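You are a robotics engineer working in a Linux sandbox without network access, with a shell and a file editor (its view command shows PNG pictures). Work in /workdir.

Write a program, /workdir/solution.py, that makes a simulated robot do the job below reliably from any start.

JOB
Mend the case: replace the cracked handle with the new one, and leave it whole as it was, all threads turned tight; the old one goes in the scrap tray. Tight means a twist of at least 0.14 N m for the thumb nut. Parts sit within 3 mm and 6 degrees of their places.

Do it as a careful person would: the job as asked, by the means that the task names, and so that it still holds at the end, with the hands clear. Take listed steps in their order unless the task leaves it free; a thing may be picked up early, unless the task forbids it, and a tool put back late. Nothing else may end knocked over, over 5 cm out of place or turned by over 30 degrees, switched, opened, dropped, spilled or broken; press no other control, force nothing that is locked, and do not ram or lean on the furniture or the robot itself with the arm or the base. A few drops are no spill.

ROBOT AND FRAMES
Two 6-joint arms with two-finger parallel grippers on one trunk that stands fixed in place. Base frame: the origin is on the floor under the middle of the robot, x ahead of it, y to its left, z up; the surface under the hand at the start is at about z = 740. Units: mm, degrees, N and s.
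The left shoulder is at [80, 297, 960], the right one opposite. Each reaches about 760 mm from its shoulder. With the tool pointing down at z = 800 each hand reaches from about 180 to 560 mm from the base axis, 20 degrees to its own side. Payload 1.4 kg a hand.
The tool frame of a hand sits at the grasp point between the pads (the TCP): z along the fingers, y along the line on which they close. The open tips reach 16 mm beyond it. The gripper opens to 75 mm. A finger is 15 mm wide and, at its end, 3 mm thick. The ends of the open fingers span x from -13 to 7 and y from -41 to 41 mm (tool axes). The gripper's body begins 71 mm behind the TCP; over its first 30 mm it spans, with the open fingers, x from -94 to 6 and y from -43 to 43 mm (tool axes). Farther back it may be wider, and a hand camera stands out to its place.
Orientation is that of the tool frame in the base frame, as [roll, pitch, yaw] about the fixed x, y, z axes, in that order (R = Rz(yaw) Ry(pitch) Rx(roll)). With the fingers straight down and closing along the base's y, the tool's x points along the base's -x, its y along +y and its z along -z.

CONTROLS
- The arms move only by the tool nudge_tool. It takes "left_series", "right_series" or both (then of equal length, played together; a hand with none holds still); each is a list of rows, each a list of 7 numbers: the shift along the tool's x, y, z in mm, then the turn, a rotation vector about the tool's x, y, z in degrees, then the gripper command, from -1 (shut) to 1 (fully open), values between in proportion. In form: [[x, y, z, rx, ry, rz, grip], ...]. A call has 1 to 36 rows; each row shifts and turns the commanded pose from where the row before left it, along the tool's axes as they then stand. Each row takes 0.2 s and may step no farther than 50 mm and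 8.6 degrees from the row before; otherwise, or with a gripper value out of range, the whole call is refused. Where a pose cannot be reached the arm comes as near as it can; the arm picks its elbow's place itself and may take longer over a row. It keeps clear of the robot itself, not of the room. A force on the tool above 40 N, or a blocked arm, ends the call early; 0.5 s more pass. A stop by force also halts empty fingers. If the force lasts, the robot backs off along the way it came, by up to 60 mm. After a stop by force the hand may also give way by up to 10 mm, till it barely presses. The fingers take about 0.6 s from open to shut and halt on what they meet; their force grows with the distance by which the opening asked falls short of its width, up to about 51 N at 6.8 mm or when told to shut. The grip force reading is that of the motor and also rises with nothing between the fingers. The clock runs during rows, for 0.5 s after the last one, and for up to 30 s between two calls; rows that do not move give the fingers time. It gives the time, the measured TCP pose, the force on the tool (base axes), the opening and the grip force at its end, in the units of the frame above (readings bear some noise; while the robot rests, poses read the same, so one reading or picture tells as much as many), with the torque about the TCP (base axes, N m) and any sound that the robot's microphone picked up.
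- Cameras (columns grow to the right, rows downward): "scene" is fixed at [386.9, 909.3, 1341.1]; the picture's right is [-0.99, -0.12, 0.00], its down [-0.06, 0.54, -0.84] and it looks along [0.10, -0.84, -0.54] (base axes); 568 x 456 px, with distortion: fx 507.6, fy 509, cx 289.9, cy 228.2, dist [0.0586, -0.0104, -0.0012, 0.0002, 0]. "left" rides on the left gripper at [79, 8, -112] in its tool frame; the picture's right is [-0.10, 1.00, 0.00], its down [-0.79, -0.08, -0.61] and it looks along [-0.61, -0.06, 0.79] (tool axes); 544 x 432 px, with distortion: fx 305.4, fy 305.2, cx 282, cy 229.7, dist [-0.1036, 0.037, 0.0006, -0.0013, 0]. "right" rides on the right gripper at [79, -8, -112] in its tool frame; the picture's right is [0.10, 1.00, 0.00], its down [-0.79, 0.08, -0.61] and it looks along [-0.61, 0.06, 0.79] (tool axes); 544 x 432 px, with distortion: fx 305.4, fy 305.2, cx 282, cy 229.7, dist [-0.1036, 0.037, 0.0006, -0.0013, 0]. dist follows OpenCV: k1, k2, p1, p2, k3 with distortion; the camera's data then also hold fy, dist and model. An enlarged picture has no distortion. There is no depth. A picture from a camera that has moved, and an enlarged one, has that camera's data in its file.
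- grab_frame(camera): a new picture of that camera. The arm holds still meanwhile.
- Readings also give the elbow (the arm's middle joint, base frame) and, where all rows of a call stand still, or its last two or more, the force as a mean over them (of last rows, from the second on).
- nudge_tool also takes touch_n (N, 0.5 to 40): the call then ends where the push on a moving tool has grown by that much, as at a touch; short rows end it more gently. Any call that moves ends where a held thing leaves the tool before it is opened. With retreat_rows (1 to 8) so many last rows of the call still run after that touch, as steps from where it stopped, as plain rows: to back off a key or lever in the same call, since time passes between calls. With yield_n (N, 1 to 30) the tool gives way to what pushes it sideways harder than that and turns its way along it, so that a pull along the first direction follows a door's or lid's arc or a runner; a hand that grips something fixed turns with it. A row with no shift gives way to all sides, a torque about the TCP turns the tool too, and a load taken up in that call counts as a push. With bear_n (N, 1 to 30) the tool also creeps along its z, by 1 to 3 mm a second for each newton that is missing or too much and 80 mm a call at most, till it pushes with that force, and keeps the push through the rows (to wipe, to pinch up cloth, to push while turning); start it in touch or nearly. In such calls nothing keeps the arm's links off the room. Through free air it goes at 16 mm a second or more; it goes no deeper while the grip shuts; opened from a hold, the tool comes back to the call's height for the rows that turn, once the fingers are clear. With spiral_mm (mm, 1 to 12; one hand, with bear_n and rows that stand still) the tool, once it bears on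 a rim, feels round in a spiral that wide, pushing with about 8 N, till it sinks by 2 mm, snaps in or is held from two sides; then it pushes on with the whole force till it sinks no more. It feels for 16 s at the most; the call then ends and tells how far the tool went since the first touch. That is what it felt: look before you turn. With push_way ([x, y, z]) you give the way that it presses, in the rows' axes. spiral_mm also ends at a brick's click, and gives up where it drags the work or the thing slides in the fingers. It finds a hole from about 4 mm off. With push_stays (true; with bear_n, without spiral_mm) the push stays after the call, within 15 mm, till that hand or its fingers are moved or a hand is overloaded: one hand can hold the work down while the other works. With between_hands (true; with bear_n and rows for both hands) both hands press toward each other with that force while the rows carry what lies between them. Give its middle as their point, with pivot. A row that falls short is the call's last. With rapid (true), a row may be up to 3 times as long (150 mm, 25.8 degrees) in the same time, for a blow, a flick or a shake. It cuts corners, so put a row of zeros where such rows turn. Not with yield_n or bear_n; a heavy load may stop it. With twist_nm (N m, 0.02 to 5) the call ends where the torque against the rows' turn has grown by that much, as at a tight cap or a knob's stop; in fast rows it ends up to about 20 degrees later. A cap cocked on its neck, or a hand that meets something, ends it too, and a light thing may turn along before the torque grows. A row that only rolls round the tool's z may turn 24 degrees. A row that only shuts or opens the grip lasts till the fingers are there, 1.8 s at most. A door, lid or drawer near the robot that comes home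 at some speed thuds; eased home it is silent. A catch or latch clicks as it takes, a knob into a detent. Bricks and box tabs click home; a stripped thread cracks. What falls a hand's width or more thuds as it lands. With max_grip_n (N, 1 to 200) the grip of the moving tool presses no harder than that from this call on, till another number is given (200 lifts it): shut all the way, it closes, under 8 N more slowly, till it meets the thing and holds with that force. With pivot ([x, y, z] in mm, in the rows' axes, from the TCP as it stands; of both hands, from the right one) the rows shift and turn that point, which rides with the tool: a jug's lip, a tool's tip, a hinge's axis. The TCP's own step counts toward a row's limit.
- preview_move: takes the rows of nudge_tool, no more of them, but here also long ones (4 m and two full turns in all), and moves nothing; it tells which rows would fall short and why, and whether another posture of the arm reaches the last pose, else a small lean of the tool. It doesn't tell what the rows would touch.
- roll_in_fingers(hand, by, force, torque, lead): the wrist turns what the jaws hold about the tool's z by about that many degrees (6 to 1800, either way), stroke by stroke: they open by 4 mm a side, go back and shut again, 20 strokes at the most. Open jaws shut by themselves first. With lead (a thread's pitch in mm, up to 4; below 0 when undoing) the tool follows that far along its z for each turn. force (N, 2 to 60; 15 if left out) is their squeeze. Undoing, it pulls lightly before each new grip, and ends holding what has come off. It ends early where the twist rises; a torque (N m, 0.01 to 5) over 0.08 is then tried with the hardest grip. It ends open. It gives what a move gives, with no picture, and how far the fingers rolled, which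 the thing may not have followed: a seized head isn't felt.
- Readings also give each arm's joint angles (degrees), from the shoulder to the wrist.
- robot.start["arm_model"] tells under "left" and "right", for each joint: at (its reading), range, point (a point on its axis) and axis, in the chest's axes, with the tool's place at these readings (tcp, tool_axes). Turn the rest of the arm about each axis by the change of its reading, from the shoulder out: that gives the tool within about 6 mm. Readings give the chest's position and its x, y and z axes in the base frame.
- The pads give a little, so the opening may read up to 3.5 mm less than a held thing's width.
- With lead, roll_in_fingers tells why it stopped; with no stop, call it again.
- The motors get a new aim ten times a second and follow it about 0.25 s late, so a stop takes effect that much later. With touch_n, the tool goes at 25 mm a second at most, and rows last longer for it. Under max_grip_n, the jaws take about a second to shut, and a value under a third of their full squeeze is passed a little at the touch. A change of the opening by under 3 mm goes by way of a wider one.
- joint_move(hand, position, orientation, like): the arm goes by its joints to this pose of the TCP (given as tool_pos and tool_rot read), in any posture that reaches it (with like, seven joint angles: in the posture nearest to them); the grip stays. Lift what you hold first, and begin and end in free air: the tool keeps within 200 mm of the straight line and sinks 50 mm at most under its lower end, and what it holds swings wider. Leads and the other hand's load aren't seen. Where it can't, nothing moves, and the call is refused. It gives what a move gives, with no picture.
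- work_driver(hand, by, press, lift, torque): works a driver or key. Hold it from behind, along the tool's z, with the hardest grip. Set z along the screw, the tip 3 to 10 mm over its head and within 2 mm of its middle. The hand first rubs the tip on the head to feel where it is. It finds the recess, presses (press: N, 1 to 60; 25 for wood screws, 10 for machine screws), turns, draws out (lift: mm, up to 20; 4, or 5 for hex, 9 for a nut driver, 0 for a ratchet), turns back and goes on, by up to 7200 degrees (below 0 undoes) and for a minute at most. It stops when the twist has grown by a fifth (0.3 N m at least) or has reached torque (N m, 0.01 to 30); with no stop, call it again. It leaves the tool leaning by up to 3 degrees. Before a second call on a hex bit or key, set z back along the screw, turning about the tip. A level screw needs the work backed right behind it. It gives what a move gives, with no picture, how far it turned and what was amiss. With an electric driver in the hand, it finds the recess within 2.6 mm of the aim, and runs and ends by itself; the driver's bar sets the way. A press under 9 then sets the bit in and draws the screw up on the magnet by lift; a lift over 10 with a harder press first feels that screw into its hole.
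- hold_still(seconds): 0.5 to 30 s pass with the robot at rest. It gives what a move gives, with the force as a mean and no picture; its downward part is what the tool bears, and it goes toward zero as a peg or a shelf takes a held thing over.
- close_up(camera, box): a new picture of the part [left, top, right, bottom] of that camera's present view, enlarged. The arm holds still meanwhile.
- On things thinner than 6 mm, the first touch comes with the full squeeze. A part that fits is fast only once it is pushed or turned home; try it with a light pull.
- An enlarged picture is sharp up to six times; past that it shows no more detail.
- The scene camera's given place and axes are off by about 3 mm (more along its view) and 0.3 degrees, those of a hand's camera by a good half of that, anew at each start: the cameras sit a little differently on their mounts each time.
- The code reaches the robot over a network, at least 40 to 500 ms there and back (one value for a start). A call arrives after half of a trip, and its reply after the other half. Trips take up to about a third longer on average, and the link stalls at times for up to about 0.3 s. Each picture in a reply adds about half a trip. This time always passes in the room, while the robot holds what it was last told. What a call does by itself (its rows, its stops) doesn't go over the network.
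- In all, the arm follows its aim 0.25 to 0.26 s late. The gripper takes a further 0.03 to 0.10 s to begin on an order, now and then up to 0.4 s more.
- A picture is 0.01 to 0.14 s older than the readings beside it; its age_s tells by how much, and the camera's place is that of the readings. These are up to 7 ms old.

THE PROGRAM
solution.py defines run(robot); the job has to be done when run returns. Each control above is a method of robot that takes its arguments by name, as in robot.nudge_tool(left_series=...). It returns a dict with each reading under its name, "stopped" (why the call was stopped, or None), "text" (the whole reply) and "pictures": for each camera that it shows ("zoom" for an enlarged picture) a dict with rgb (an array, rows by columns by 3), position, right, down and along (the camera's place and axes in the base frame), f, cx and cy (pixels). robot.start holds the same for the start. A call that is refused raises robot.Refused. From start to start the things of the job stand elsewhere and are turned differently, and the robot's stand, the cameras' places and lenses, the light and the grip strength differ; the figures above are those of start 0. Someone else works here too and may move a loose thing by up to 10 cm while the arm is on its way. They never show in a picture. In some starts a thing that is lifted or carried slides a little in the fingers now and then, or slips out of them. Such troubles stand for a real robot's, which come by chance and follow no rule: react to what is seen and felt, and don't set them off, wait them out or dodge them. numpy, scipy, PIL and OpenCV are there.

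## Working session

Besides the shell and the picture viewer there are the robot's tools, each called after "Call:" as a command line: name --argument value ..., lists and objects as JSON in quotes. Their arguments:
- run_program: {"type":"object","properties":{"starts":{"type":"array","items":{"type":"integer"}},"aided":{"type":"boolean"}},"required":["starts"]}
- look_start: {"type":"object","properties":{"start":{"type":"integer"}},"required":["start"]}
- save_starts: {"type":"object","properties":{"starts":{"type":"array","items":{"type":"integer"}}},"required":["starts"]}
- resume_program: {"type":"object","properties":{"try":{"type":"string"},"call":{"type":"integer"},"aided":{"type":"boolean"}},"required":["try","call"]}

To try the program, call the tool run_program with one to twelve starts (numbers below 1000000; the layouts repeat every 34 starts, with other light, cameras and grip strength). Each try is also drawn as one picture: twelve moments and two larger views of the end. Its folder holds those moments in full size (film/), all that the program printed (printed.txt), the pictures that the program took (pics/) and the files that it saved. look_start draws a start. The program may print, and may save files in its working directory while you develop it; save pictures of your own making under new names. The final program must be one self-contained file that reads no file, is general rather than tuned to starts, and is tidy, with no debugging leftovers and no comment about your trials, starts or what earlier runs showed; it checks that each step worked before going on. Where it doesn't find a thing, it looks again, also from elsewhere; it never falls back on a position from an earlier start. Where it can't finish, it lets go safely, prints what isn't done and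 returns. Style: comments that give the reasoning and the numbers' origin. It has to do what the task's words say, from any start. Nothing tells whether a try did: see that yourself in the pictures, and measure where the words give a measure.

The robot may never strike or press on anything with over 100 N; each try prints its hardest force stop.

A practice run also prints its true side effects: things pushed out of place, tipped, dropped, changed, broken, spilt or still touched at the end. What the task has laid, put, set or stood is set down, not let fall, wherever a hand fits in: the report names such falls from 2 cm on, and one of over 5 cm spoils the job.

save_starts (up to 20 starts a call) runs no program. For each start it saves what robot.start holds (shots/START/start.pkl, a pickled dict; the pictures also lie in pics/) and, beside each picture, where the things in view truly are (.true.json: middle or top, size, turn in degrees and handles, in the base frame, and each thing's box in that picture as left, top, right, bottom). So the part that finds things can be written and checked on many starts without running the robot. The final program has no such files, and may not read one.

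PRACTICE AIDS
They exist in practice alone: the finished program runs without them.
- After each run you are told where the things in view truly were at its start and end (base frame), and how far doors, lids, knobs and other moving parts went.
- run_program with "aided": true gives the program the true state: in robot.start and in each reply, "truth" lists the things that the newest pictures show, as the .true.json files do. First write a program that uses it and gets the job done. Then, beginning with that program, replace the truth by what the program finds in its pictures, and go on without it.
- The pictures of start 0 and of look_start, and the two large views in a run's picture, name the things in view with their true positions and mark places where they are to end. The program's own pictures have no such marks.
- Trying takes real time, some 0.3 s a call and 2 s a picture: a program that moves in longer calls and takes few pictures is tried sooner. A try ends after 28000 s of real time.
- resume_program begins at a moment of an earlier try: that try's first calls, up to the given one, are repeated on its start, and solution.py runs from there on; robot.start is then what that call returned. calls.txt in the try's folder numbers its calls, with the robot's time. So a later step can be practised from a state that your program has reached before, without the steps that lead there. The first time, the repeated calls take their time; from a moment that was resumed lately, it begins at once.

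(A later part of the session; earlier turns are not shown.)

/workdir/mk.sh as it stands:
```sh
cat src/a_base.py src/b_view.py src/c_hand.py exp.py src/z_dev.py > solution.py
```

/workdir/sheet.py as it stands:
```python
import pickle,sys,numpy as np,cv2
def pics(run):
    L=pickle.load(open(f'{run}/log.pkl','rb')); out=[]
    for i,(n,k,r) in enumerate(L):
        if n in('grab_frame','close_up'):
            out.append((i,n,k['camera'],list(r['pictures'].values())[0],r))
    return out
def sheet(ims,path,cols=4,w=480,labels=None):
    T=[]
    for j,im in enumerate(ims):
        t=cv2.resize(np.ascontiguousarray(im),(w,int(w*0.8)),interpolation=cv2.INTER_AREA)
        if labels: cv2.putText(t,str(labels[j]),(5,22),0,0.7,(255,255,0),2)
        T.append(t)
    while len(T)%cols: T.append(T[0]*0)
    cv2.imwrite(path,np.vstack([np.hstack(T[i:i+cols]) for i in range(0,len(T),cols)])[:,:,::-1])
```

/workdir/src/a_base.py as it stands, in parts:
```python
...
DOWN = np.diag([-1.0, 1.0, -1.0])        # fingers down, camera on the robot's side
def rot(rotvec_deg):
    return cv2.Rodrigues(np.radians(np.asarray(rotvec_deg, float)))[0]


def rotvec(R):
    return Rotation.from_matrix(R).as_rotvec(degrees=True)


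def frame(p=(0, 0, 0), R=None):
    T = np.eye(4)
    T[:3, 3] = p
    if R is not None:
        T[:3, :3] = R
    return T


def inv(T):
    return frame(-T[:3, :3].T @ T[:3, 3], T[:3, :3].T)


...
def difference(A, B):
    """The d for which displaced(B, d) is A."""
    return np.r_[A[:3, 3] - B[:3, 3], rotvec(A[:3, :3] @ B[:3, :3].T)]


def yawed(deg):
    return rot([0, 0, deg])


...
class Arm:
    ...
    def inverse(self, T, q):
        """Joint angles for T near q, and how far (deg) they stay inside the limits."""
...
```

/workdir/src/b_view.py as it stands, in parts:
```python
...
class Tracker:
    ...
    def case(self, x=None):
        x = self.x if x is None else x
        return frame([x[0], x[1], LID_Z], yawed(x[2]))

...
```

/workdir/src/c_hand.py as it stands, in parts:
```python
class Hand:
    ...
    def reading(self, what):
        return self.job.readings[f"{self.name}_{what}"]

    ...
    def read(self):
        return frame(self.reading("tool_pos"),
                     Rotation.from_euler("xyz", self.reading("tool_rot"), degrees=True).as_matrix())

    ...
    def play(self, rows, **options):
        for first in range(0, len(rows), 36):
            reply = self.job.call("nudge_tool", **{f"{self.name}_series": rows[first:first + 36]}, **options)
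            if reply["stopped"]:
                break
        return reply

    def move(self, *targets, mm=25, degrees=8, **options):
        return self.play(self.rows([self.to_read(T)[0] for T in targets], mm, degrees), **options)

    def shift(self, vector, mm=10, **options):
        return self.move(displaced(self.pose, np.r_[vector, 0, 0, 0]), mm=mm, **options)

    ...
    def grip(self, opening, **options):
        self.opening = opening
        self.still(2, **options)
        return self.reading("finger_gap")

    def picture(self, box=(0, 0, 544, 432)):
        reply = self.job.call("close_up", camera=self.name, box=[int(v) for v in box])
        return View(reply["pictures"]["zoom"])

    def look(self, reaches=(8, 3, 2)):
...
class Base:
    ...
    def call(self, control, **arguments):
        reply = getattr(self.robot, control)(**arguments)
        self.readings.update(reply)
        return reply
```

Call:
run_program --starts '[2]' --aided true

```text
start 2: the program ran to its end; ended at 389 s after 58 calls; force stops 0; side effects: none; picture: runs/005_start2/film.png
truly, at the start (base frame, mm): handle middle [432.0, 291.0, 765.0], turned 4.0 degrees; thumb nut middle [415.0, 100.0, 853.0], turned -90.0 degrees; thumb nut middle [415.0, -100.0, 853.0], turned -90.0 degrees; cracked handle middle [415.0, 0.0, 865.0], turned -90.0 degrees; scrap tray top [365.0, -245.0, 744.0], turned -90.0 degrees; scrap tray middle [365.0, -245.0, 755.0], turned -90.0 degrees; case middle [413.0, 0.0, 796.0], turned -90.0 degrees; leather ring middle [305.0, -440.0, 746.0], turned -90.0 degrees; leather ring middle [385.0, -440.0, 746.0], turned -90.0 degrees; steel washer middle [465.0, -432.0, 744.0], turned -90.0 degrees; leaflet middle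 [676.0, -93.0, 873.0], turned -104.0 degrees; rubber end cap middle [290.0, -525.0, 759.0], turned -90.0 degrees; leather ring middle [370.0, -515.0, 746.0], turned -90.0 degrees; plug stand middle [290.0, -525.0, 748.0], turned -90.0 degrees
truly, at the end (base frame, mm): handle middle [432.0, 291.0, 765.0], turned 4.0 degrees; thumb nut middle [416.0, 101.0, 853.0], turned -92.0 degrees; thumb nut middle [415.0, -99.0, 853.0], turned -90.0 degrees; cracked handle middle [416.0, 1.0, 865.0], turned -90.0 degrees; scrap tray top [365.0, -245.0, 744.0], turned -90.0 degrees; case middle [414.0, 1.0, 796.0], turned -90.0 degrees; scrap tray middle [365.0, -245.0, 755.0], turned -90.0 degrees; leaflet middle [676.0, -93.0, 873.0], turned -104.0 degrees; steel washer middle [465.0, -432.0, 744.0], turned -90.0 degrees; leather ring middle [385.0, -440.0, 746.0], turned -90.0 degrees; leather ring middle [305.0, -440.0, 746.0], turned -90.0 degrees; maul head middle [460.0, -515.0, 770.0], turned -90.0 degrees; leather ring middle [370.0, -515.0, 746.0], turned -90.0 degrees; rubber end cap middle [290.0, -525.0, 759.0], turned -90.0 degrees
0.0, 853.0], -90.0, 0), ('case', [414.0, 0.0, 796.0], -90.0, 0)]
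#49 roll_i l {'by': -720, 'force': 20, 'lead': -1} t 312.6 [404.0, 113.4, 860.0] [171.9, -3.4, -82.4] F [-1.6, 0.2, 5.7] M 0.07 gap 74.6 0.0  ['fingers rolled: -3.0', 'strokes: 3']
[{'name': 'thumb nut', 'centre': [416.0, 101.0, 853.0], 'size': [20.0, 20.0, 14.0], 'yaw': -92.0, 'tilt': 0, 'foot_top_z': [846.0, 860.0]}, {'name': 'thumb nut', 'centre': [415.0, -99.0, 853.0], 'size': [20.0, 20.0, 14.0], 'yaw': -90.0, 'tilt': 0, 'foot_top_z': [846.0, 860.0]}]
#50 pic l
   look 16 [-1.08  0.23 -0.46 -0.06  0.01  0.13]
[[  0.12  -0.99  -0.12 -16.93]
 [ -0.99  -0.11  -0.09 112.49]
 [  0.08   0.13  -0.99  17.69]]
#51 pic l
[('thumb nut', [416.0, 101.0, 853.0], -92.0, 0), ('thumb nut', [415.0, -99.0, 853.0], -90.0, 0), ('case', [414.0, 1.0, 796.0], -90.0, 0)]
#52 roll_i l {'by': -720, 'force': 20, 'lead': -1} t 385.7 [417.3, 118.5, 864.5] [175.1, -3.5, -81.2] F [0.8, -1.0, -0.2] M -0.03 gap 0.2 0.0 the grip shut on nothing ['fingers rolled: -1.0', 'strokes: 1', 'stopped: the grip shut on nothing']
[{'name': 'thumb nut', 'centre': [416.0, 101.0, 853.0], 'size': [20.0, 20.0, 14.0], 'yaw': -92.0, 'tilt': 0, 'foot_top_z': [846.0, 860.0]}, {'name': 'thumb nut', 'centre': [415.0, -99.0, 853.0], 'size': [20.0, 20.0, 14.0], 'yaw': -90.0, 'tilt': 0, 'foot_top_z': [846.0, 860.0]}]
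#53 pic l
   look 28 [-0.47  0.35 -0.15  0.1  -0.14  0.38]
[[  0.14  -0.99  -0.05  -3.61]
 [ -0.99  -0.14  -0.08 118.96]
 [  0.07   0.07  -1.    21.81]]
#54 pic l
[('thumb nut', [416.0, 101.0, 853.0], -92.0, 0), ('thumb nut', [415.0, -99.0, 853.0], -90.0, 0), ('case', [414.0, 1.0, 796.0], -90.0, 0)]
#55 roll_i l {'by': -720, 'force': 20, 'lead': -1} t 388.3 [417.2, 118.5, 864.4] [175.1, -3.5, -81.2] F [-0.1, 0.0, 0.4] M 0.0 gap 0.2 0.0 the jaws are shut, and hold nothing ['fingers rolled: 0.0', 'strokes: 0', 'stopped: the jaws are shut, and hold nothing']
[{'name': 'thumb nut', 'centre': [416.0, 101.0, 853.0], 'size': [20.0, 20.0, 14.0], 'yaw': -92.0, 'tilt': 0, 'foot_top_z': [846.0, 860.0]}, {'name': 'thumb nut', 'centre': [415.0, -99.0, 853.0], 'size': [20.0, 20.0, 14.0], 'yaw': -90.0, 'tilt': 0, 'foot_top_z': [846.0, 860.0]}]
#56 pic l
   look 28 [-0.05  0.22 -0.16  0.08 -0.06  0.36]
[[  0.14  -0.99  -0.05  -3.72]
 [ -0.99  -0.14  -0.08 118.92]
 [  0.07   0.07  -1.    21.66]]
#57 pic l
[('thumb nut', [416.0, 101.0, 853.0], -92.0, 0), ('thumb nut', [415.0, -99.0, 853.0], -90.0, 0), ('case', [414.0, 1.0, 796.0], -90.0, 0)]
#58 pic s
```

```bash
cd /workdir; head -95 runs/005_start2/printed.txt | cut -c1-230 | grep -v "^\[{"; python3 -c "
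from sheet import *
P=pics('runs/005_start2')
a=[p for p in P if p[0]>=28][:12]
sheet([p[3]['rgb'] for p in a],'v/a.png',labels=[p[0] for p in a])"
```

```text
#1 nudge_ r  t 1.4 [270.3, -249.7, 999.3] [-179.9, -0.4, 179.8] F [2.6, 0.9, -0.2] M -0.05 gap 75.1 0.0  
#2 nudge_ l  t 3.4 [401.4, 62.6, 999.1] [-179.9, 9.9, 180.0] F [-7.3, 5.1, -4.6] M 0.02 gap 74.7 0.1  
#3 pic l
   look 66 [-0.23  1.78 -6.55 -0.33 -0.64 -0.77]
#4 nudge_ l  t 5.3 [413.8, 96.7, 909.2] [179.4, -0.4, -178.8] F [-4.9, 2.0, -0.6] M 0.06 gap 40.3 0.0  
#5 pic l
   look 50 [-0.9   0.59  0.34 -0.26 -0.17 -0.03]
#6 nudge_ r  t 8.3 [399.3, -111.4, 903.1] [173.6, 34.6, -102.0] F [-6.6, -0.8, -1.0] M -0.03 gap 75.1 0.0  
#7 pic r
   look 73 [11.56 -2.7   0.34 -2.72 -1.52  2.93]
#8 nudge_ l  t 9.6 [414.6, 97.0, 879.8] [179.3, -0.4, -179.3] F [0.5, -0.4, 1.2] M 0.02 gap 40.3 0.1  
#9 pic l
   look 41 [ 0.44  0.33  0.15 -0.01 -0.02 -0.05]
   settle [ 0.57  1.47 -0.4  -0.15  0.36  0.12]
#10 nudge_ l  t 10.7 [415.2, 98.8, 876.7] [179.4, -1.0, -179.2] F [0.9, -0.7, 0.3] M 0.02 gap 40.3 0.0  
#11 pic l
   look 42 [ 0.39 -0.17 -0.15 -0.02 -0.02 -0.05]
   settle [-0.19  0.05  2.95 -0.03 -0.24  0.04]
#12 nudge_ l  t 11.8 [415.6, 99.1, 878.5] [179.4, -1.1, -179.2] F [-3.1, 2.5, 0.5] M 0.03 gap 40.3 0.1  
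#13 pic l
   look 41 [ 0.75 -0.17 -0.02 -0.09 -0.09 -0.04]
   settle [-1.24 -0.01  0.95  0.04 -0.27  0.04]
#14 nudge_ l  t 12.8 [414.6, 99.6, 877.5] [179.6, -1.0, -179.1] F [-0.1, -0.8, 0.0] M 0.03 gap 40.3 0.1  
#15 pic l
   look 41 [ 0.52  0.3  -0.26  0.    0.01  0.  ]
   settle [-0.08 -1.12  2.26  0.17 -0.25 -0.09]
#16 nudge_ l  t 13.9 [414.5, 100.5, 878.2] [179.2, -1.0, -179.1] F [-5.0, 2.8, -1.0] M 0.06 gap 40.3 0.0  
#17 pic l
   look 42 [ 0.73  0.48 -0.27 -0.07  0.01  0.11]
   settle [-0.3  -2.26  1.63 -0.16 -0.25 -0.2 ]
#18 nudge_ l  t 14.9 [414.2, 97.6, 880.1] [179.5, -0.7, -179.5] F [-1.0, 1.4, 0.0] M -0.03 gap 40.3 0.0  
#19 pic l
   look 40 [ 0.83  1.27 -0.11  0.02  0.02  0.19]
   settle [-0.23 -0.49 -0.35  0.06  0.04  0.11]
#20 nudge_ l  t 16.0 [414.2, 98.0, 880.3] [179.5, -0.7, -179.5] F [1.0, -0.5, -0.3] M 0.02 gap 40.3 0.0  
#21 nudge_ l  t 17.3 [414.4, 96.0, 875.0] [179.6, -0.4, -179.3] F [1.8, 0.4, 0.1] M -0.03 gap 40.3 0.1  
#22 pic l
   look 42 [ 0.35  0.93  0.12 -0.    0.    0.13]
   settle [-0.04  1.33 -5.    0.19  0.36 -0.06]
#23 nudge_ l  t 18.3 [413.4, 96.6, 870.7] [179.4, -0.8, -179.3] F [0.2, -0.5, 1.0] M 0.01 gap 40.3 0.1  
#24 pic l
   look 41 [ 0.32  0.76 -0.21  0.03  0.07  0.11]
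   settle [ 1.11  0.69 -0.26 -0.05 -0.11 -0.05]
#25 nudge_ l  t 19.4 [414.5, 96.6, 870.4] [179.5, -0.6, -179.2] F [0.0, 0.2, 1.0] M -0.01 gap 40.3 0.1  
#26 pic l
   look 41 [-0.15  0.2   0.18 -0.02 -0.02  0.03]
   settle [ 0.29  1.33 -0.45  0.11  0.18 -0.09]
#27 nudge_ l  t 20.5 [414.7, 98.0, 869.3] [179.5, -0.6, -179.1] F [2.3, -1.9, 1.3] M 0.08 gap 40.3 0.1  
#28 pic l
   look 39 [-0.47 -0.2  -0.04 -0.01 -0.01 -0.1 ]
   settle [ 0.46  0.45  0.85  0.1   0.17 -0.06]
#29 nudge_ l  t 21.5 [415.6, 98.5, 870.1] [179.2, -0.9, -179.4] F [4.9, -2.3, -0.2] M -0.05 gap 40.3 0.0  
#30 pic l
   look 40 [-0.43 -0.37 -0.23 -0.02  0.03 -0.12]
   settle [-0.35  0.19  0.35 -0.2  -0.16  0.28]
#31 nudge_ l  t 22.6 [415.2, 98.0, 870.0] [179.3, -1.0, -179.5] F [1.1, -0.2, 0.1] M -0.01 gap 40.3 0.0  
#32 pic l
   look 40 [-0.14 -0.21 -0.11 -0.02 -0.01 -0.05]
   settle [-0.27  0.49  0.31 -0.09 -0.22  0.32]
#33 nudge_ l  t 23.6 [413.3, 100.2, 865.9] [179.4, -1.3, -179.2] F [2.9, -0.9, -0.2] M -0.02 gap 40.3 0.0  
#34 pic l
#35 pic r
#36 pic s
#37 nudge_ l {'max_grip_n': 20} t 26.7 [413.2, 100.2, 867.4] [179.1, -1.0, -179.2] F [-7.4, 3.4, -0.5] M -0.08 gap 19.2 16.5  
#38 pic l
   look 41 [-0.16 -0.11 -0.13  0.12  0.03 -0.05]
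[[ -1.     0.    -0.    -1.88]
 [  0.     1.     0.01 102.06]
 [  0.     0.01  -1.    22.51]
 [  0.     0.     0.     1.  ]]
#39 pic l
#40 roll_i l {'by': -720, 'force': 20, 'lead': -1} t 100.9 [416.3, 102.6, 856.5] [179.2, -0.4, -85.5] F [-0.7, 0.3, -0.6] M 0.02 gap 74.5 0.1  ['fingers rolled: -11.0', 'strokes: 3']
#41 pic l
   look 22 [-2.71  0.57  0.4  -0.09  0.17 -0.1 ]
[[  0.06  -1.    -0.    -2.43]
 [ -1.    -0.06  -0.02 103.16]
 [  0.02   0.    -1.    13.85]]
#42 pic l
[('thumb nut', [415.0, 100.0, 853.0], -91.0, 0), ('thumb nut', [415.0, -100.0, 853.0], -90.0, 0), ('case', [413.0, 0.0, 796.0], -90.0, 0)]
#43 roll_i l {'by': -720, 'force': 20, 'lead': -1} t 176.3 [408.7, 106.1, 858.7] [175.8, -2.3, -84.6] F [-0.1, 0.0, 1.0] M -0.04 gap 75.3 0.1  ['fingers rolled: -3.0', 'strokes: 3']
#44 pic l
   look 22 [-1.8  -0.18  0.08 -0.06  0.11 -0.19]
[[  0.08  -1.    -0.06 -11.57]
 [ -1.    -0.07  -0.06 106.24]
 [  0.05   0.06  -1.    15.92]]
#45 pic l
[('thumb nut', [415.0, 100.0, 853.0], -92.0, 0), ('thumb nut', [415.0, -100.0, 853.0], -90.0, 0), ('case', [413.0, 0.0, 796.0], -90.0, 0)]
#46 roll_i l {'by': -720, 'force': 20, 'lead': -1} t 249.1 [413.9, 108.6, 858.7] [175.3, -3.6, -83.2] F [-1.5, 0.7, 1.2] M -0.07 gap 74.8 0.1  ['fingers rolled: -1.0', 'strokes: 2']
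#47 pic l
   look 26 [-1.73 -0.84  0.61 -0.1  -0.2   0.06]
[[  0.1   -0.99  -0.06  -6.94]
 [ -0.99  -0.1   -0.08 107.93]
```

View /workdir/v/a.png

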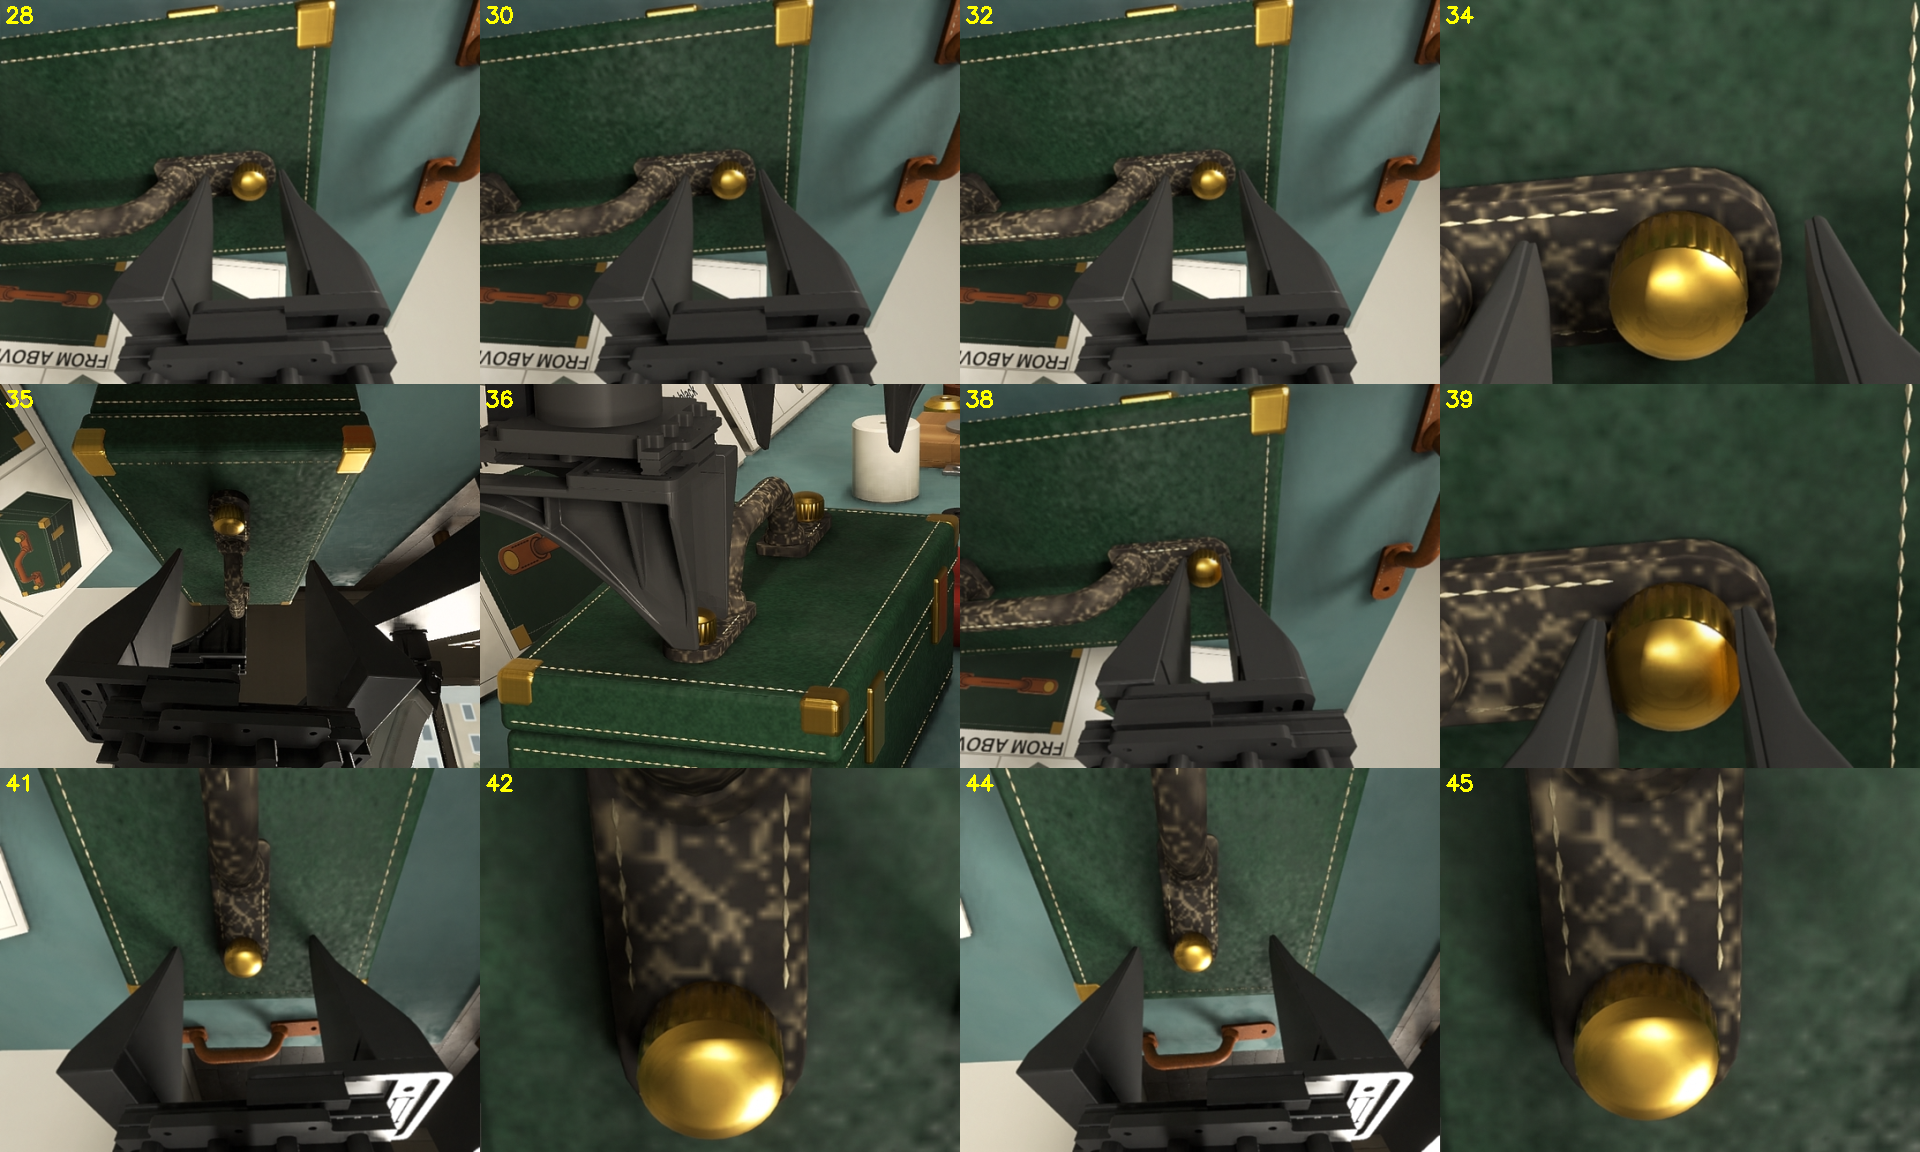

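```bash
cd /workdir; cat > exp.py <<'E'

def run(robot):
    j=Base(robot); L,R=j.left,j.right; T=j.tracker; T.x[:3]=[415,0,0]
    R.move(frame([270,-250,1000],DOWN))
    j.call('joint_move',hand='left',position=[415,130,890+20],orientation=[180,0,180])
    cmd=np.array([415,130,910.])
    def step(v,n=1,extra=0):
        nonlocal cmd
        v=np.array(v,float); cmd=cmd+v
        L.play([[float(a) for a in (DOWN.T@v/n)]+[0,0,0,1]]*n+[[0,0,0,0,0,0,1]]*extra)
        print('>>',v,'err',L.read[:3,3]-cmd,rotvec(L.read[:3,:3]@DOWN.T),'q',L.q,'qe',L.q-L.arm.inverse(frame(cmd,DOWN),L.q)[0],'F',L.reading('ft_force'))
    for k in range(4): step([0,0,0])
    for ax in (2,0,1):
        e=np.eye(3)[ax]
        for k in range(5): step(e*1)
        for k in range(8): step(-e*1)
        for k in range(2): step(e*0)
    for k in range(3):
        step([0,0,20],2); step([0,0,0],1,5); step([0,0,-20],2);step([0,0,0],1,5)
    for k in range(2):
        step([0,0,20],10); step([0,0,0],1,5); step([0,0,-20],10);step([0,0,0],1,5)
    for k in range(3):
        j.call('hold_still',seconds=3); print('>> hold',L.read[:3,3]-cmd,L.reading('ft_force'))
    step([0,0,0])
E
sh mk.sh
```

```text
(no output)
```

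Call:
run_program --starts '[2]'

```text
start 2: the program ran to its end; ended at 90 s after 75 calls; force stops 0; side effects: none; picture: runs/006_start2/film.png
truly, at the start (base frame, mm): handle middle [432.0, 291.0, 765.0], turned 4.0 degrees; thumb nut middle [415.0, 100.0, 853.0], turned -90.0 degrees; thumb nut middle [415.0, -100.0, 853.0], turned -90.0 degrees; cracked handle middle [415.0, 0.0, 865.0], turned -90.0 degrees; scrap tray top [365.0, -245.0, 744.0], turned -90.0 degrees; scrap tray middle [365.0, -245.0, 755.0], turned -90.0 degrees; case middle [413.0, 0.0, 796.0], turned -90.0 degrees; leather ring middle [305.0, -440.0, 746.0], turned -90.0 degrees; leather ring middle [385.0, -440.0, 746.0], turned -90.0 degrees; steel washer middle [465.0, -432.0, 744.0], turned -90.0 degrees; leaflet middle [676.0, -93.0, 873.0], turned -104.0 degrees; rubber end cap middle [290.0, -525.0, 759.0], turned -90.0 degrees; leather ring middle [370.0, -515.0, 746.0], turned -90.0 degrees; plug stand middle [290.0, -525.0, 748.0], turned -90.0 degrees
truly, at the end (base frame, mm): handle middle [432.0, 291.0, 765.0], turned 4.0 degrees; thumb nut middle [415.0, 100.0, 853.0], turned -90.0 degrees; thumb nut middle [415.0, -100.0, 853.0], turned -90.0 degrees; cracked handle middle [415.0, 0.0, 865.0], turned -90.0 degrees; scrap tray top [365.0, -245.0, 744.0], turned -90.0 degrees; case middle [413.0, 0.0, 796.0], turned -90.0 degrees; scrap tray middle [365.0, -245.0, 755.0], turned -90.0 degrees; leather ring middle [305.0, -440.0, 746.0], turned -90.0 degrees; leather ring middle [385.0, -440.0, 746.0], turned -90.0 degrees; leaflet middle [676.0, -93.0, 873.0], turned -104.0 degrees; rubber end cap middle [290.0, -525.0, 759.0],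 turned -90.0 degrees; steel washer middle [465.0, -432.0, 744.0], turned -90.0 degrees; plug stand middle [290.0, -525.0, 748.0], turned -90.0 degrees; leather ring middle [370.0, -515.0, 746.0], turned -90.0 degrees; maul head middle [460.0, -515.0, 770.0], turned -90.0 degrees
1.6, 126.3, 925.0] [-180.0, 0.0, 179.8] F [-0.2, 0.4, -0.6] M 0.0 gap 74.7 0.0  
>> [0. 0. 0.] err [-0.4 -0.7 -2. ] [-0.   0.  -0.2] q [23.7 37.2 67.7 75.1 90.  23.5] qe [ 0.11 -0.08  0.61 -0.53 -0.   -0.09] F [-0.2, 0.4, -0.6]
#66 nudge_ l  t 67.9 [411.8, 126.2, 909.5] [-179.9, 0.3, 179.8] F [4.3, -2.5, 0.8] M -0.03 gap 74.7 0.1  
>> [  0.   0. -20.] err [-0.2 -0.8  2.5] [-0.1 -0.3 -0.2] q [23.7 37.2 71.2 71.3 90.  23.5] qe [ 0.11 -0.34 -0.01  0.06 -0.   -0.09] F [4.3, -2.5, 0.8]
#67 nudge_ l  t 69.7 [411.7, 126.6, 909.2] [-179.9, 0.2, 179.8] F [0.1, -0.3, -0.4] M -0.04 gap 74.7 0.0  
>> [0. 0. 0.] err [-0.3 -0.4  2.2] [-0.1 -0.2 -0.2] q [23.7 37.2 71.2 71.3 90.  23.5] qe [ 0.11 -0.34 -0.01  0.06 -0.   -0.09] F [0.1, -0.3, -0.4]
#68 nudge_ l  t 72.3 [412.0, 126.9, 924.5] [-180.0, 0.0, 179.9] F [-2.1, 0.8, -1.7] M -0.05 gap 74.7 0.2  
>> [ 0.  0. 20.] err [ 0.  -0.1 -2.5] [-0.   0.  -0.1] q [23.6 37.2 67.7 75.  90.  23.5] qe [ 0.01 -0.08  0.61 -0.63 -0.   -0.09] F [-2.1, 0.8, -1.7]
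#69 nudge_ l  t 74.2 [412.1, 126.8, 924.5] [-180.0, 0.1, 179.9] F [-1.0, 0.7, -0.5] M -0.02 gap 74.7 0.0  
>> [0. 0. 0.] err [ 0.1 -0.2 -2.5] [-0.  -0.1 -0.1] q [23.6 37.2 67.7 75.  90.  23.5] qe [ 0.01 -0.08  0.61 -0.63 -0.   -0.09] F [-1.0, 0.7, -0.5]
#70 nudge_ l  t 76.8 [412.5, 126.7, 909.8] [-179.9, 0.3, 179.9] F [-0.2, -0.5, -0.3] M 0.03 gap 74.7 0.0  
>> [  0.   0. -20.] err [ 0.5 -0.3  2.8] [-0.1 -0.3 -0.1] q [23.6 37.3 71.  71.4 90.  23.5] qe [ 0.01 -0.24 -0.21  0.16 -0.   -0.09] F [-0.2, -0.5, -0.3]
#71 nudge_ l  t 78.7 [412.4, 126.7, 909.8] [-179.9, 0.2, 179.9] F [0.2, -0.6, 0.6] M 0.0 gap 74.7 0.2  
>> [0. 0. 0.] err [ 0.4 -0.3  2.8] [-0.1 -0.2 -0.1] q [23.6 37.3 71.  71.4 90.  23.5] qe [ 0.01 -0.24 -0.21  0.16 -0.   -0.09] F [0.2, -0.6, 0.6]
#72 hold_s l {'seconds': 3} t 82.3 [412.3, 126.7, 909.7] [-179.9, 0.2, 179.9] F [1.2, -0.7, 0.3] M 0.0 gap 74.7 0.1  
>> hold [ 0.3 -0.3  2.7] [1.2, -0.7, 0.3]
#73 hold_s l {'seconds': 3} t 85.9 [412.3, 126.8, 909.6] [-179.9, 0.2, 179.9] F [0.7, -0.2, -0.1] M 0.0 gap 74.7 0.3  
>> hold [ 0.3 -0.2  2.6] [0.7, -0.2, -0.1]
#74 hold_s l {'seconds': 3} t 89.5 [412.2, 126.8, 909.5] [-179.9, 0.2, 179.9] F [0.3, -0.7, -0.3] M 0.01 gap 74.7 0.1  
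>> hold [ 0.2 -0.2  2.5] [0.3, -0.7, -0.3]
#75 nudge_ l  t 90.4 [412.2, 126.8, 909.5] [-179.9, 0.2, 179.9] F [0.2, -0.4, -0.2] M 0.02 gap 74.7 0.1  
>> [0. 0. 0.] err [ 0.2 -0.2  2.5] [-0.1 -0.2 -0.1] q [23.6 37.3 71.  71.4 90.  23.5] qe [ 0.01 -0.24 -0.21  0.16 -0.   -0.09] F [0.2, -0.4, -0.2]
```

```bash
cd /workdir; grep '>>' runs/006_start2/printed.txt | sed 's/  */ /g'; head -3 runs/006_start2/printed.txt
```

```text
>> [0. 0. 0.] err [-1. -0.7 -0.5] [-0. 0.1 0.1] q [23.2 37.8 70.3 72. 90. 23.3] qe [ 0.14 -0.08 0.34 -0.15 -0. 0.23] F [-1.1, 0.1, -0.6]
>> [0. 0. 0.] err [-1. -0.7 -0.5] [-0. 0.1 0.1] q [23.2 37.8 70.3 72. 90. 23.3] qe [ 0.14 -0.08 0.34 -0.15 -0. 0.23] F [-1.6, 1.9, -0.2]
>> [0. 0. 0.] err [-0.9 -0.7 -0.5] [-0. 0.1 0.1] q [23.2 37.8 70.3 72. 90. 23.3] qe [ 0.14 -0.08 0.34 -0.15 -0. 0.23] F [-0.5, 0.9, -0.6]
>> [0. 0. 0.] err [-0.9 -0.7 -0.5] [-0. 0.1 0.1] q [23.2 37.8 70.3 72. 90. 23.3] qe [ 0.14 -0.08 0.34 -0.15 -0. 0.23] F [-1.4, 1.3, -0.7]
>> [0. 0. 1.] err [-1.1 -0.5 -1.1] [-0. 0.1 0.1] q [23.2 37.7 70.3 72.1 90. 23.3] qe [ 0.14 -0.16 0.53 -0.26 -0. 0.23] F [-0.9, 0.3, -1.4]
>> [0. 0. 1.] err [ 0.2 -1.3 -0.6] [-0.1 -0.2 0.1] q [23.2 37.8 69.8 72.2 90. 23.3] qe [ 0.14 -0.05 0.24 -0.38 0. 0.23] F [-1.5, -0.3, -0.6]
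>> [0. 0. 1.] err [-0.2 -0.6 -1.2] [-0. -0. 0.1] q [23.2 37.8 69.7 72.5 90. 23.3] qe [ 0.14 -0.03 0.33 -0.3 -0. 0.23] F [-3.1, 1.3, -1.7]
>> [0. 0. 1.] err [ 0.1 -1. -1.2] [-0.1 -0.1 0.1] q [23.2 37.8 69.5 72.6 90. 23.2] qe [ 0.14 -0.02 0.34 -0.41 -0. 0.13] F [-1.5, 0.5, -1.1]
>> [0. 0. 1.] err [ 0.5 -1.2 -0.9] [-0.1 -0.2 0.1] q [23.2 37.8 69.1 72.9 90. 23.2] qe [ 0.14 -0. 0.14 -0.33 0. 0.13] F [-1.5, 1.3, -1.2]
>> [-0. -0. -1.] err [ 0.9 -1.3 -0.2] [-0.1 -0.2 0.1] q [23.2 37.8 69.2 72.8 90. 23.2] qe [ 0.14 -0.02 0.04 -0.22 0. 0.13] F [-2.6, 1.2, -0.5]
>> [-0. -0. -1.] err [ 0.6 -1.6 1.1] [-0.1 -0.2 -0. ] q [23.2 37.8 69.2 72.8 90. 23.2] qe [ 0.14 -0.03 -0.16 0. 0. 0.13] F [1.3, -0.2, 0.5]
>> [-0. -0. -1.] err [-0.1 -1.8 1.3] [-0.1 -0.2 -0. ] q [23.3 37.8 69.4 72.6 90. 23.3] qe [ 0.24 -0.05 -0.16 0.02 0. 0.23] F [5.1, -1.7, 1.1]
>> [-0. -0. -1.] err [-1.1 -0.8 0. ] [0. 0.1 0. ] q [23.2 37.8 70. 72.3 90. 23.2] qe [ 0.14 -0.07 0.24 -0.06 -0. 0.13] F [1.0, -0.6, 0.9]
>> [-0. -0. -1.] err [-0.6 -1.3 0.6] [-0. -0.1 0. ] q [23.2 37.8 70. 72.1 90. 23.2] qe [ 0.14 -0.09 0.04 -0.05 -0. 0.13] F [1.0, -0.7, 0.3]
>> [-0. -0. -1.] err [-0.2 -0.9 0.6] [-0.1 -0.1 -0. ] q [23.2 37.8 70.2 71.9 90. 23.2] qe [ 0.14 -0.1 0.04 -0.03 -0. 0.13] F [0.3, -0.8, 0.6]
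>> [-0. -0. -1.] err [-0.3 -0.9 1.7] [-0.1 -0.1 -0. ] q [23.2 37.8 70.2 71.9 90. 23.2] qe [ 0.14 -0.12 -0.15 0.18 -0. 0.13] F [0.1, -0.7, 0.8]
>> [-0. -0. -1.] err [-1.1 -0.7 0.7] [ 0. 0.1 -0. ] q [23.2 37.8 70.7 71.6 90. 23.2] qe [ 0.14 -0.15 0.15 0.1 -0. 0.13] F [0.1, -0.3, 0.7]
>> [0. 0. 0.] err [-1.1 -0.7 0.8] [ 0. 0.1 -0. ] q [23.2 37.8 70.7 71.6 90. 23.2] qe [ 0.14 -0.15 0.15 0.1 -0. 0.13] F [0.1, -0.3, 0.2]
>> [0. 0. 0.] err [-1.1 -0.7 0.8] [ 0. 0.1 -0. ] q [23.2 37.8 70.7 71.6 90. 23.2] qe [ 0.14 -0.15 0.15 0.1 -0. 0.13] F [0.1, -0.5, 0.1]
>> [1. 0. 0.] err [-1.9 -0.4 0.7] [ 0. 0.1 -0. ] q [23.2 37.8 70.7 71.6 90. 23.2] qe [ 0.19 -0.38 0.54 -0.06 -0. 0.19] F [-1.5, 0.6, 0.0]
>> [1. 0. 0.] err [-1.7 -0.6 1. ] [-0.1 -0.1 -0. ] q [23.1 37.9 70.4 71.6 90. 23.1] qe [ 0.14 -0.52 0.64 -0.21 -0. 0.14] F [-1.8, 1.7, 0.3]
>> [1. 0. 0.] err [-1.1 -1.1 1.9] [-0.2 -0.3 -0. ] q [23.1 38.1 69.9 71.7 90. 23.1] qe [ 0.19 -0.56 0.53 -0.27 0. 0.19] F [-2.6, 0.1, -0.3]
>> [1. 0. 0.] err [-0.4 -1.2 1.6] [-0.1 -0.3 -0. ] q [23. 38.5 69.2 72. 90. 23. ] qe [ 0.14 -0.41 0.24 -0.13 0. 0.14] F [-5.6, 2.2, -1.6]
>> [1. 0. 0.] err [ 0.2 -1.1 0.9] [-0.2 -0.4 -0. ] q [22.9 38.8 68.8 72. 90. 22.9] qe [ 0.09 -0.35 0.25 -0.29 0. 0.09] F [-1.8, 0.1, 0.0]
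>> [-1. -0. -0.] err [ 1.1 -1.6 1.1] [-0.2 -0.4 -0. ] q [23. 38.8 68.9 71.9 90. 23. ] qe [ 0.14 -0.11 -0.06 -0.23 0. 0.14] F [1.3, -0.9, 1.0]
>> [-1. -0. -0.] err [ 0.1 -1.5 -0.3] [-0. -0.1 -0.1] q [23.1 38.8 69.3 71.9 90. 23. ] qe [ 0.19 0.14 -0.06 -0.07 -0. 0.09] F [1.4, -1.2, 0.4]
>> [-1. -0. -0.] err [-1. -0.3 -2.6] [ 0.1 0.3 -0.1] q [23.1 38.7 70. 71.7 90. 23. ] qe [ 0.14 0.28 0.24 -0.11 -0. 0.04] F [1.4, -0.6, 0.1]
>> [-1. -0. -0.] err [-0.7 -0.1 -2.9] [ 0.1 0.4 -0.1] q [23.1 38.5 70.3 71.6 90. 23. ] qe [ 0.09 0.32 0.14 -0.06 -0. -0.01] F [2.1, -1.2, 0.2]
>> [-1. -0. -0.] err [-0.7 -0.6 -2.1] [ 0.1 0.3 -0.2] q [23.2 38.2 70.6 71.4 90. 23. ] qe [ 0.14 0.26 0.05 -0.1 -0. -0.07] F [4.6, -2.1, 1.4]
>> [-1. -0. -0.] err [-0.7 -0.4 -2.3] [ 0.1 0.3 -0.2] q [23.2 38.1 71. 71.3 90. 23. ] qe [ 0.08 0.39 0.06 -0.05 -0. -0.12] F [6.6, -2.3, 0.4]
>> [-1. -0. -0.] err [-0.8 0.3 -2. ] [ 0.1 0.3 -0.2] q [23.2 37.7 71.5 71.2 90. 23. ] qe [ 0.03 0.23 0.18 0. 0. -0.17] F [6.3, -2.1, 0.9]
>> [-1. -0. -0.] err [-0.6 0.5 -2.2] [ 0.1 0.4 -0.2] q [23.2 37.5 71.9 71. 90. 23. ] qe [-0.02 0.26 0.19 -0.05 0. -0.22] F [7.4, -2.5, 1.4]
>> [0. 0. 0.] err [-0.5 1. -2.6] [ 0.2 0.4 -0.2] q [23.2 37.6 71.9 71. 90. 23. ] qe [-0.02 0.37 0.19 -0.05 0. -0.22] F [1.7, -1.4, 0.5]
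>> [0. 0. 0.] err [-0.5 1. -2.6] [ 0.2 0.4 -0.2] q [23.2 37.6 71.9 71. 90. 23. ] qe [-0.02 0.37 0.19 -0.05 0. -0.22] F [1.4, -1.0, 1.2]
>> [0. 1. 0.] err [-0.7 0.5 -2.7] [ 0.2 0.5 -0.1] q [23.1 37.6 71.9 71. 90. 23. ] qe [ 0. 0.47 0.02 0.01 0. -0.1 ] F [0.7, -0.2, -0.3]
>> [0. 1. 0.] err [-1.2 0.9 -2.3] [ 0.1 0.4 -0. ] q [22.9 37.2 72.4 70.8 90. 22.9] qe [-0.08 0.17 0.36 -0.12 0. -0.08] F [-2.2, 1.0, -0.7]
>> [0. 1. 0.] err [-1.7 0. -2.1] [ 0.1 0.4 -0. ] q [22.9 37. 72.6 70.7 90. 22.9] qe [ 0.05 0.06 0.4 -0.16 -0. 0.05] F [2.5, -0.7, 0.1]
>> [0. 1. 0.] err [-1.7 -0.6 -1.9] [ 0.1 0.3 -0. ] q [22.9 36.9 72.8 70.6 90. 22.9] qe [ 0.17 0.06 0.44 -0.2 -0. 0.17] F [7.3, -3.6, 2.0]
>> [0. 1. 0.] err [-1.6 -1.1 -2.3] [ 0.1 0.4 -0. ] q [22.8 37. 72.8 70.6 90. 22.8] qe [ 0.19 0.26 0.28 -0.14 -0. 0.19] F [0.6, -0.3, 0.9]
>> [-0. -1. -0.] err [-2. -0.5 -2.3] [ 0.2 0.4 -0. ] q [22.9 37. 72.8 70.7 90. 22.9] qe [ 0.17 0.16 0.44 -0.1 -0. 0.17] F [-0.4, 0.4, -0.3]
>> [-0. -1. -0.] err [-1.3 0.4 -2. ] [ 0.1 0.3 -0.1] q [22.9 37. 72.6 70.7 90. 22.9] qe [ 0.05 0.06 0.4 -0.16 -0. 0.05] F [-1.0, 1.1, 0.0]
>> [-0. -1. -0.] err [-1.2 0.1 -1.6] [ 0.1 0.2 -0.1] q [23. 37. 72.5 70.6 90. 22.9] qe [ 0.02 -0.03 0.46 -0.32 -0. -0.08] F [-2.2, 1.0, -0.6]
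>> [-0. -1. -0.] err [-0.5 0.5 0. ] [-0. -0.1 -0.2] q [23.1 36.9 72.3 70.7 90. 22.9] qe [ 0. -0.24 0.43 -0.28 -0. -0.2 ] F [4.2, -1.3, 0.7]
>> [-0. -1. -0.] err [0.7 0. 1.1] [-0.2 -0.4 -0.2] q [23.2 36.9 72. 70.7 90. 23. ] qe [-0.02 -0.34 0.29 -0.35 -0. -0.22] F [4.0, -1.5, 1.6]
>> [-0. -1. -0.] err [0.3 0.6 0.8] [-0.1 -0.3 -0.2] q [23.3 37. 71.9 70.8 90. 23.1] qe [-0.04 -0.34 0.35 -0.31 -0. -0.24] F [-0.3, 0.1, -0.2]
>> [-0. -1. -0.] err [0. 1.1 0.9] [-0.1 -0.3 -0.2] q [23.3 37. 71.9 70.8 90. 23.2] qe [-0.16 -0.44 0.52 -0.38 -0. -0.27] F [-1.2, 0.9, -0.3]
>> [-0. -1. -0.] err [-0.2 0.9 1. ] [-0.2 -0.3 -0.2] q [23.5 37. 71.8 70.8 90. 23.3] qe [-0.09 -0.54 0.59 -0.44 -0. -0.29] F [0.8, 1.0, -0.5]
>> [0. 0. 0.] err [-0.1 1.2 0.9] [-0.1 -0.3 -0.2] q [23.5 37. 71.8 70.8 90. 23.3] qe [-0.09 -0.54 0.59 -0.44 -0. -0.29] F [-2.0, 0.9, -1.8]
>> [0. 0. 0.] err [-0.1 1.2 0.9] [-0.1 -0.3 -0.2] q [23.5 37. 71.8 70.8 90. 23.3] qe [-0.09 -0.54 0.59 -0.44 -0. -0.29] F [-1.6, 0.5, -0.4]
>> [ 0. 0. 20.] err [ 0.3 0.7 -0.5] [-0.1 -0.1 -0.2] q [23.5 37.1 67.5 75.3 90. 23.3] qe [-0.09 -0.18 0.42 -0.33 -0. -0.29] F [-6.6, 3.1, -2.5]
>> [0. 0. 0.] err [0.7 0.4 0.7] [-0.2 -0.3 -0.2] q [23.5 37.1 67.2 75.4 90. 23.3] qe [-0.09 -0.18 0.12 -0.23 -0. -0.29] F [-2.1, 1.5, -1.1]
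>> [ 0. 0. -20.] err [ 0.8 -0.7 4. ] [-0.2 -0.5 -0.2] q [23.7 37.2 70.8 71.5 90. 23.4] qe [ 0.11 -0.34 -0.42 0.26 -0. -0.19] F [1.0, -0.7, 1.5]
>> [0. 0. 0.] err [ 0.7 -0.6 4.1] [-0.2 -0.5 -0.2] q [23.7 37.2 70.8 71.5 90. 23.4] qe [ 0.11 -0.34 -0.42 0.26 -0. -0.19] F [0.5, 0.6, 0.9]
>> [ 0. 0. 20.] err [-0.4 0.5 -0.9] [-0. 0. -0.1] q [23.6 37.2 67.5 75.4 90. 23.5] qe [ 0.01 -0.08 0.42 -0.23 -0. -0.09] F [-7.0, 2.3, -2.6]
>> [0. 0. 0.] err [-0.5 -0.9 -1. ] [-0.1 -0.1 -0.2] q [23.7 37.2 67.5 75.3 90. 23.5] qe [ 0.11 -0.08 0.42 -0.33 -0. -0.09] F [-1.5, 0.4, -0.3]
>> [ 0. 0. -20.] err [-0.6 -1.6 2.4] [-0.1 -0.2 -0.2] q [23.8 37.3 71.2 71.3 90. 23.6] qe [ 0.21 -0.24 -0.01 0.06 0. 0.01] F [-2.4, 2.1, 0.6]
>> [0. 0. 0.] err [-0.2 -0.7 2.2] [-0.1 -0.2 -0.2] q [23.7 37.3 71.2 71.3 90. 23.5] qe [ 0.11 -0.24 -0.01 0.06 -0. -0.09] F [-0.2, 0.3, -0.4]
>> [ 0. 0. 20.] err [-1.9 -0.6 -2.9] [ 0.1 0.3 -0.2] q [23.8 37.2 67.9 75.2 90. 23.5] qe [ 0.22 -0.08 0.81 -0.43 -0. -0.09] F [-5.7, 2.5, -2.0]
>> [0. 0. 0.] err [-1. -0.1 -2.4] [ 0. 0.1 -0.2] q [23.7 37.2 67.8 75.1 90. 23.5] qe [ 0.11 -0.08 0.71 -0.53 -0. -0.09] F [-0.3, 0.2, -1.1]
>> [ 0. 0. -20.] err [-1.4 -0.4 1.5] [-0. 0. -0.2] q [23.7 37.2 71.5 71.3 90. 23.5] qe [ 0.11 -0.34 0.29 0.06 -0. -0.09] F [1.6, -1.3, 0.8]
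>> [0. 0. 0.] err [-1.6 -0.3 1.5] [ 0. 0.1 -0.2] q [23.7 37.2 71.5 71.4 90. 23.5] qe [ 0.11 -0.34 0.29 0.16 -0. -0.09] F [-0.2, -0.2, 0.0]
>> [ 0. 0. 20.] err [-0.4 -0.5 -2.1] [-0. 0. -0.2] q [23.7 37.2 67.7 75.1 90. 23.5] qe [ 0.11 -0.08 0.61 -0.53 -0. -0.09] F [-0.6, 1.1, -0.1]
>> [0. 0. 0.] err [-0.4 -0.7 -2. ] [-0. 0. -0.2] q [23.7 37.2 67.7 75.1 90. 23.5] qe [ 0.11 -0.08 0.61 -0.53 -0. -0.09] F [-0.2, 0.4, -0.6]
>> [ 0. 0. -20.] err [-0.2 -0.8 2.5] [-0.1 -0.3 -0.2] q [23.7 37.2 71.2 71.3 90. 23.5] qe [ 0.11 -0.34 -0.01 0.06 -0. -0.09] F [4.3, -2.5, 0.8]
>> [0. 0. 0.] err [-0.3 -0.4 2.2] [-0.1 -0.2 -0.2] q [23.7 37.2 71.2 71.3 90. 23.5] qe [ 0.11 -0.34 -0.01 0.06 -0. -0.09] F [0.1, -0.3, -0.4]
>> [ 0. 0. 20.] err [ 0. -0.1 -2.5] [-0. 0. -0.1] q [23.6 37.2 67.7 75. 90. 23.5] qe [ 0.01 -0.08 0.61 -0.63 -0. -0.09] F [-2.1, 0.8, -1.7]
>> [0. 0. 0.] err [ 0.1 -0.2 -2.5] [-0. -0.1 -0.1] q [23.6 37.2 67.7 75. 90. 23.5] qe [ 0.01 -0.08 0.61 -0.63 -0. -0.09] F [-1.0, 0.7, -0.5]
>> [ 0. 0. -20.] err [ 0.5 -0.3 2.8] [-0.1 -0.3 -0.1] q [23.6 37.3 71. 71.4 90. 23.5] qe [ 0.01 -0.24 -0.21 0.16 -0. -0.09] F [-0.2, -0.5, -0.3]
>> [0. 0. 0.] err [ 0.4 -0.3 2.8] [-0.1 -0.2 -0.1] q [23.6 37.3 71. 71.4 90. 23.5] qe [ 0.01 -0.24 -0.21 0.16 -0. -0.09] F [0.2, -0.6, 0.6]
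>> hold [ 0.3 -0.3 2.7] [1.2, -0.7, 0.3]
>> hold [ 0.3 -0.2 2.6] [0.7, -0.2, -0.1]
>> hold [ 0.2 -0.2 2.5] [0.3, -0.7, -0.3]
>> [0. 0. 0.] err [ 0.2 -0.2 2.5] [-0.1 -0.2 -0.1] q [23.6 37.3 71. 71.4 90. 23.5] qe [ 0.01 -0.24 -0.21 0.16 -0. -0.09] F [0.2, -0.4, -0.2]
#1 nudge_ r  t 1.4 [270.3, -249.4, 999.4] [-179.9, -0.3, 179.9] F [2.2, 0.5, 1.1] M -0.03 gap 75.1 0.0  
#2 joint_ l {'position': [415, 130, 910], 'orientation': [180, 0, 180]} t 2.5 [412.4, 130.0, 907.8] [179.8, -0.4, -179.9] F [-2.0, 0.8, -0.4] M 0.02 gap 74.7 0.1  
#3 nudge_ l  t 3.4 [414.0, 129.3, 909.5] [-180.0, -0.1, -179.9] F [-1.1, 0.1, -0.6] M 0.05 gap 74.7 0.1  
```

```bash
cd /workdir; cat > exp.py <<'E'

def tr(j,names=('nut','case')): print('   TRUTH',[(t['name'][:5],t['centre'],t['yaw'],t['tilt']) for t in j.readings['truth'] if any(n in t['name'] for n in names) and 'centre' in t])
def run(robot):
    j=Base(robot); L,R=j.left,j.right; T=j.tracker; T.x[:3]=[415,0,0]
    R.move(frame([270,-250,1000],DOWN))
    L.move(frame([400,60,1000],rot([0,-10,0])@DOWN)); L.look((24,12,6,3,2))
    nut=lambda z,yaw=0: frame([0,100,z],yawed(yaw)@DOWN)
    def where():
        P=inv(T.case())@L.pose; print('   AT',P[:3,3],rotvec(P[:3,:3]@DOWN.T)); return P
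    def land(local,tol=0.9):
        for k in range(8):
            d=difference(T.case()@local,L.pose)
            if np.abs(d[:3]).max()<tol: break
            L.move(T.case()@local)
    L.opening=32
    L.move(T.case()@nut(60,30)); L.look()
    L.move(T.case()@nut(45,-60)); L.look()
    z=25.5
    L.move(T.case()@nut(z,-60),mm=5); L.look(); land(nut(z,-60)); L.look()
    for k in range(10):
        where()
        L.grip(0); where()
        for a in range(-30,61,30):
            L.move(*[T.case()@nut(z,b) for b in (a-15,a)]); where(); tr(j)
        L.look(); L.picture((220,120,340,240))
        L.shift([0,0,4]); where(); tr(j)
        L.shift([0,0,-4])
        L.grip(32)
        L.move(*[T.case()@nut(z+3,b) for b in (30,0,-30,-60)]); L.look(); land(nut(z,-60))
        if k==2: break
E
sh mk.sh
```

```text
(no output)
```

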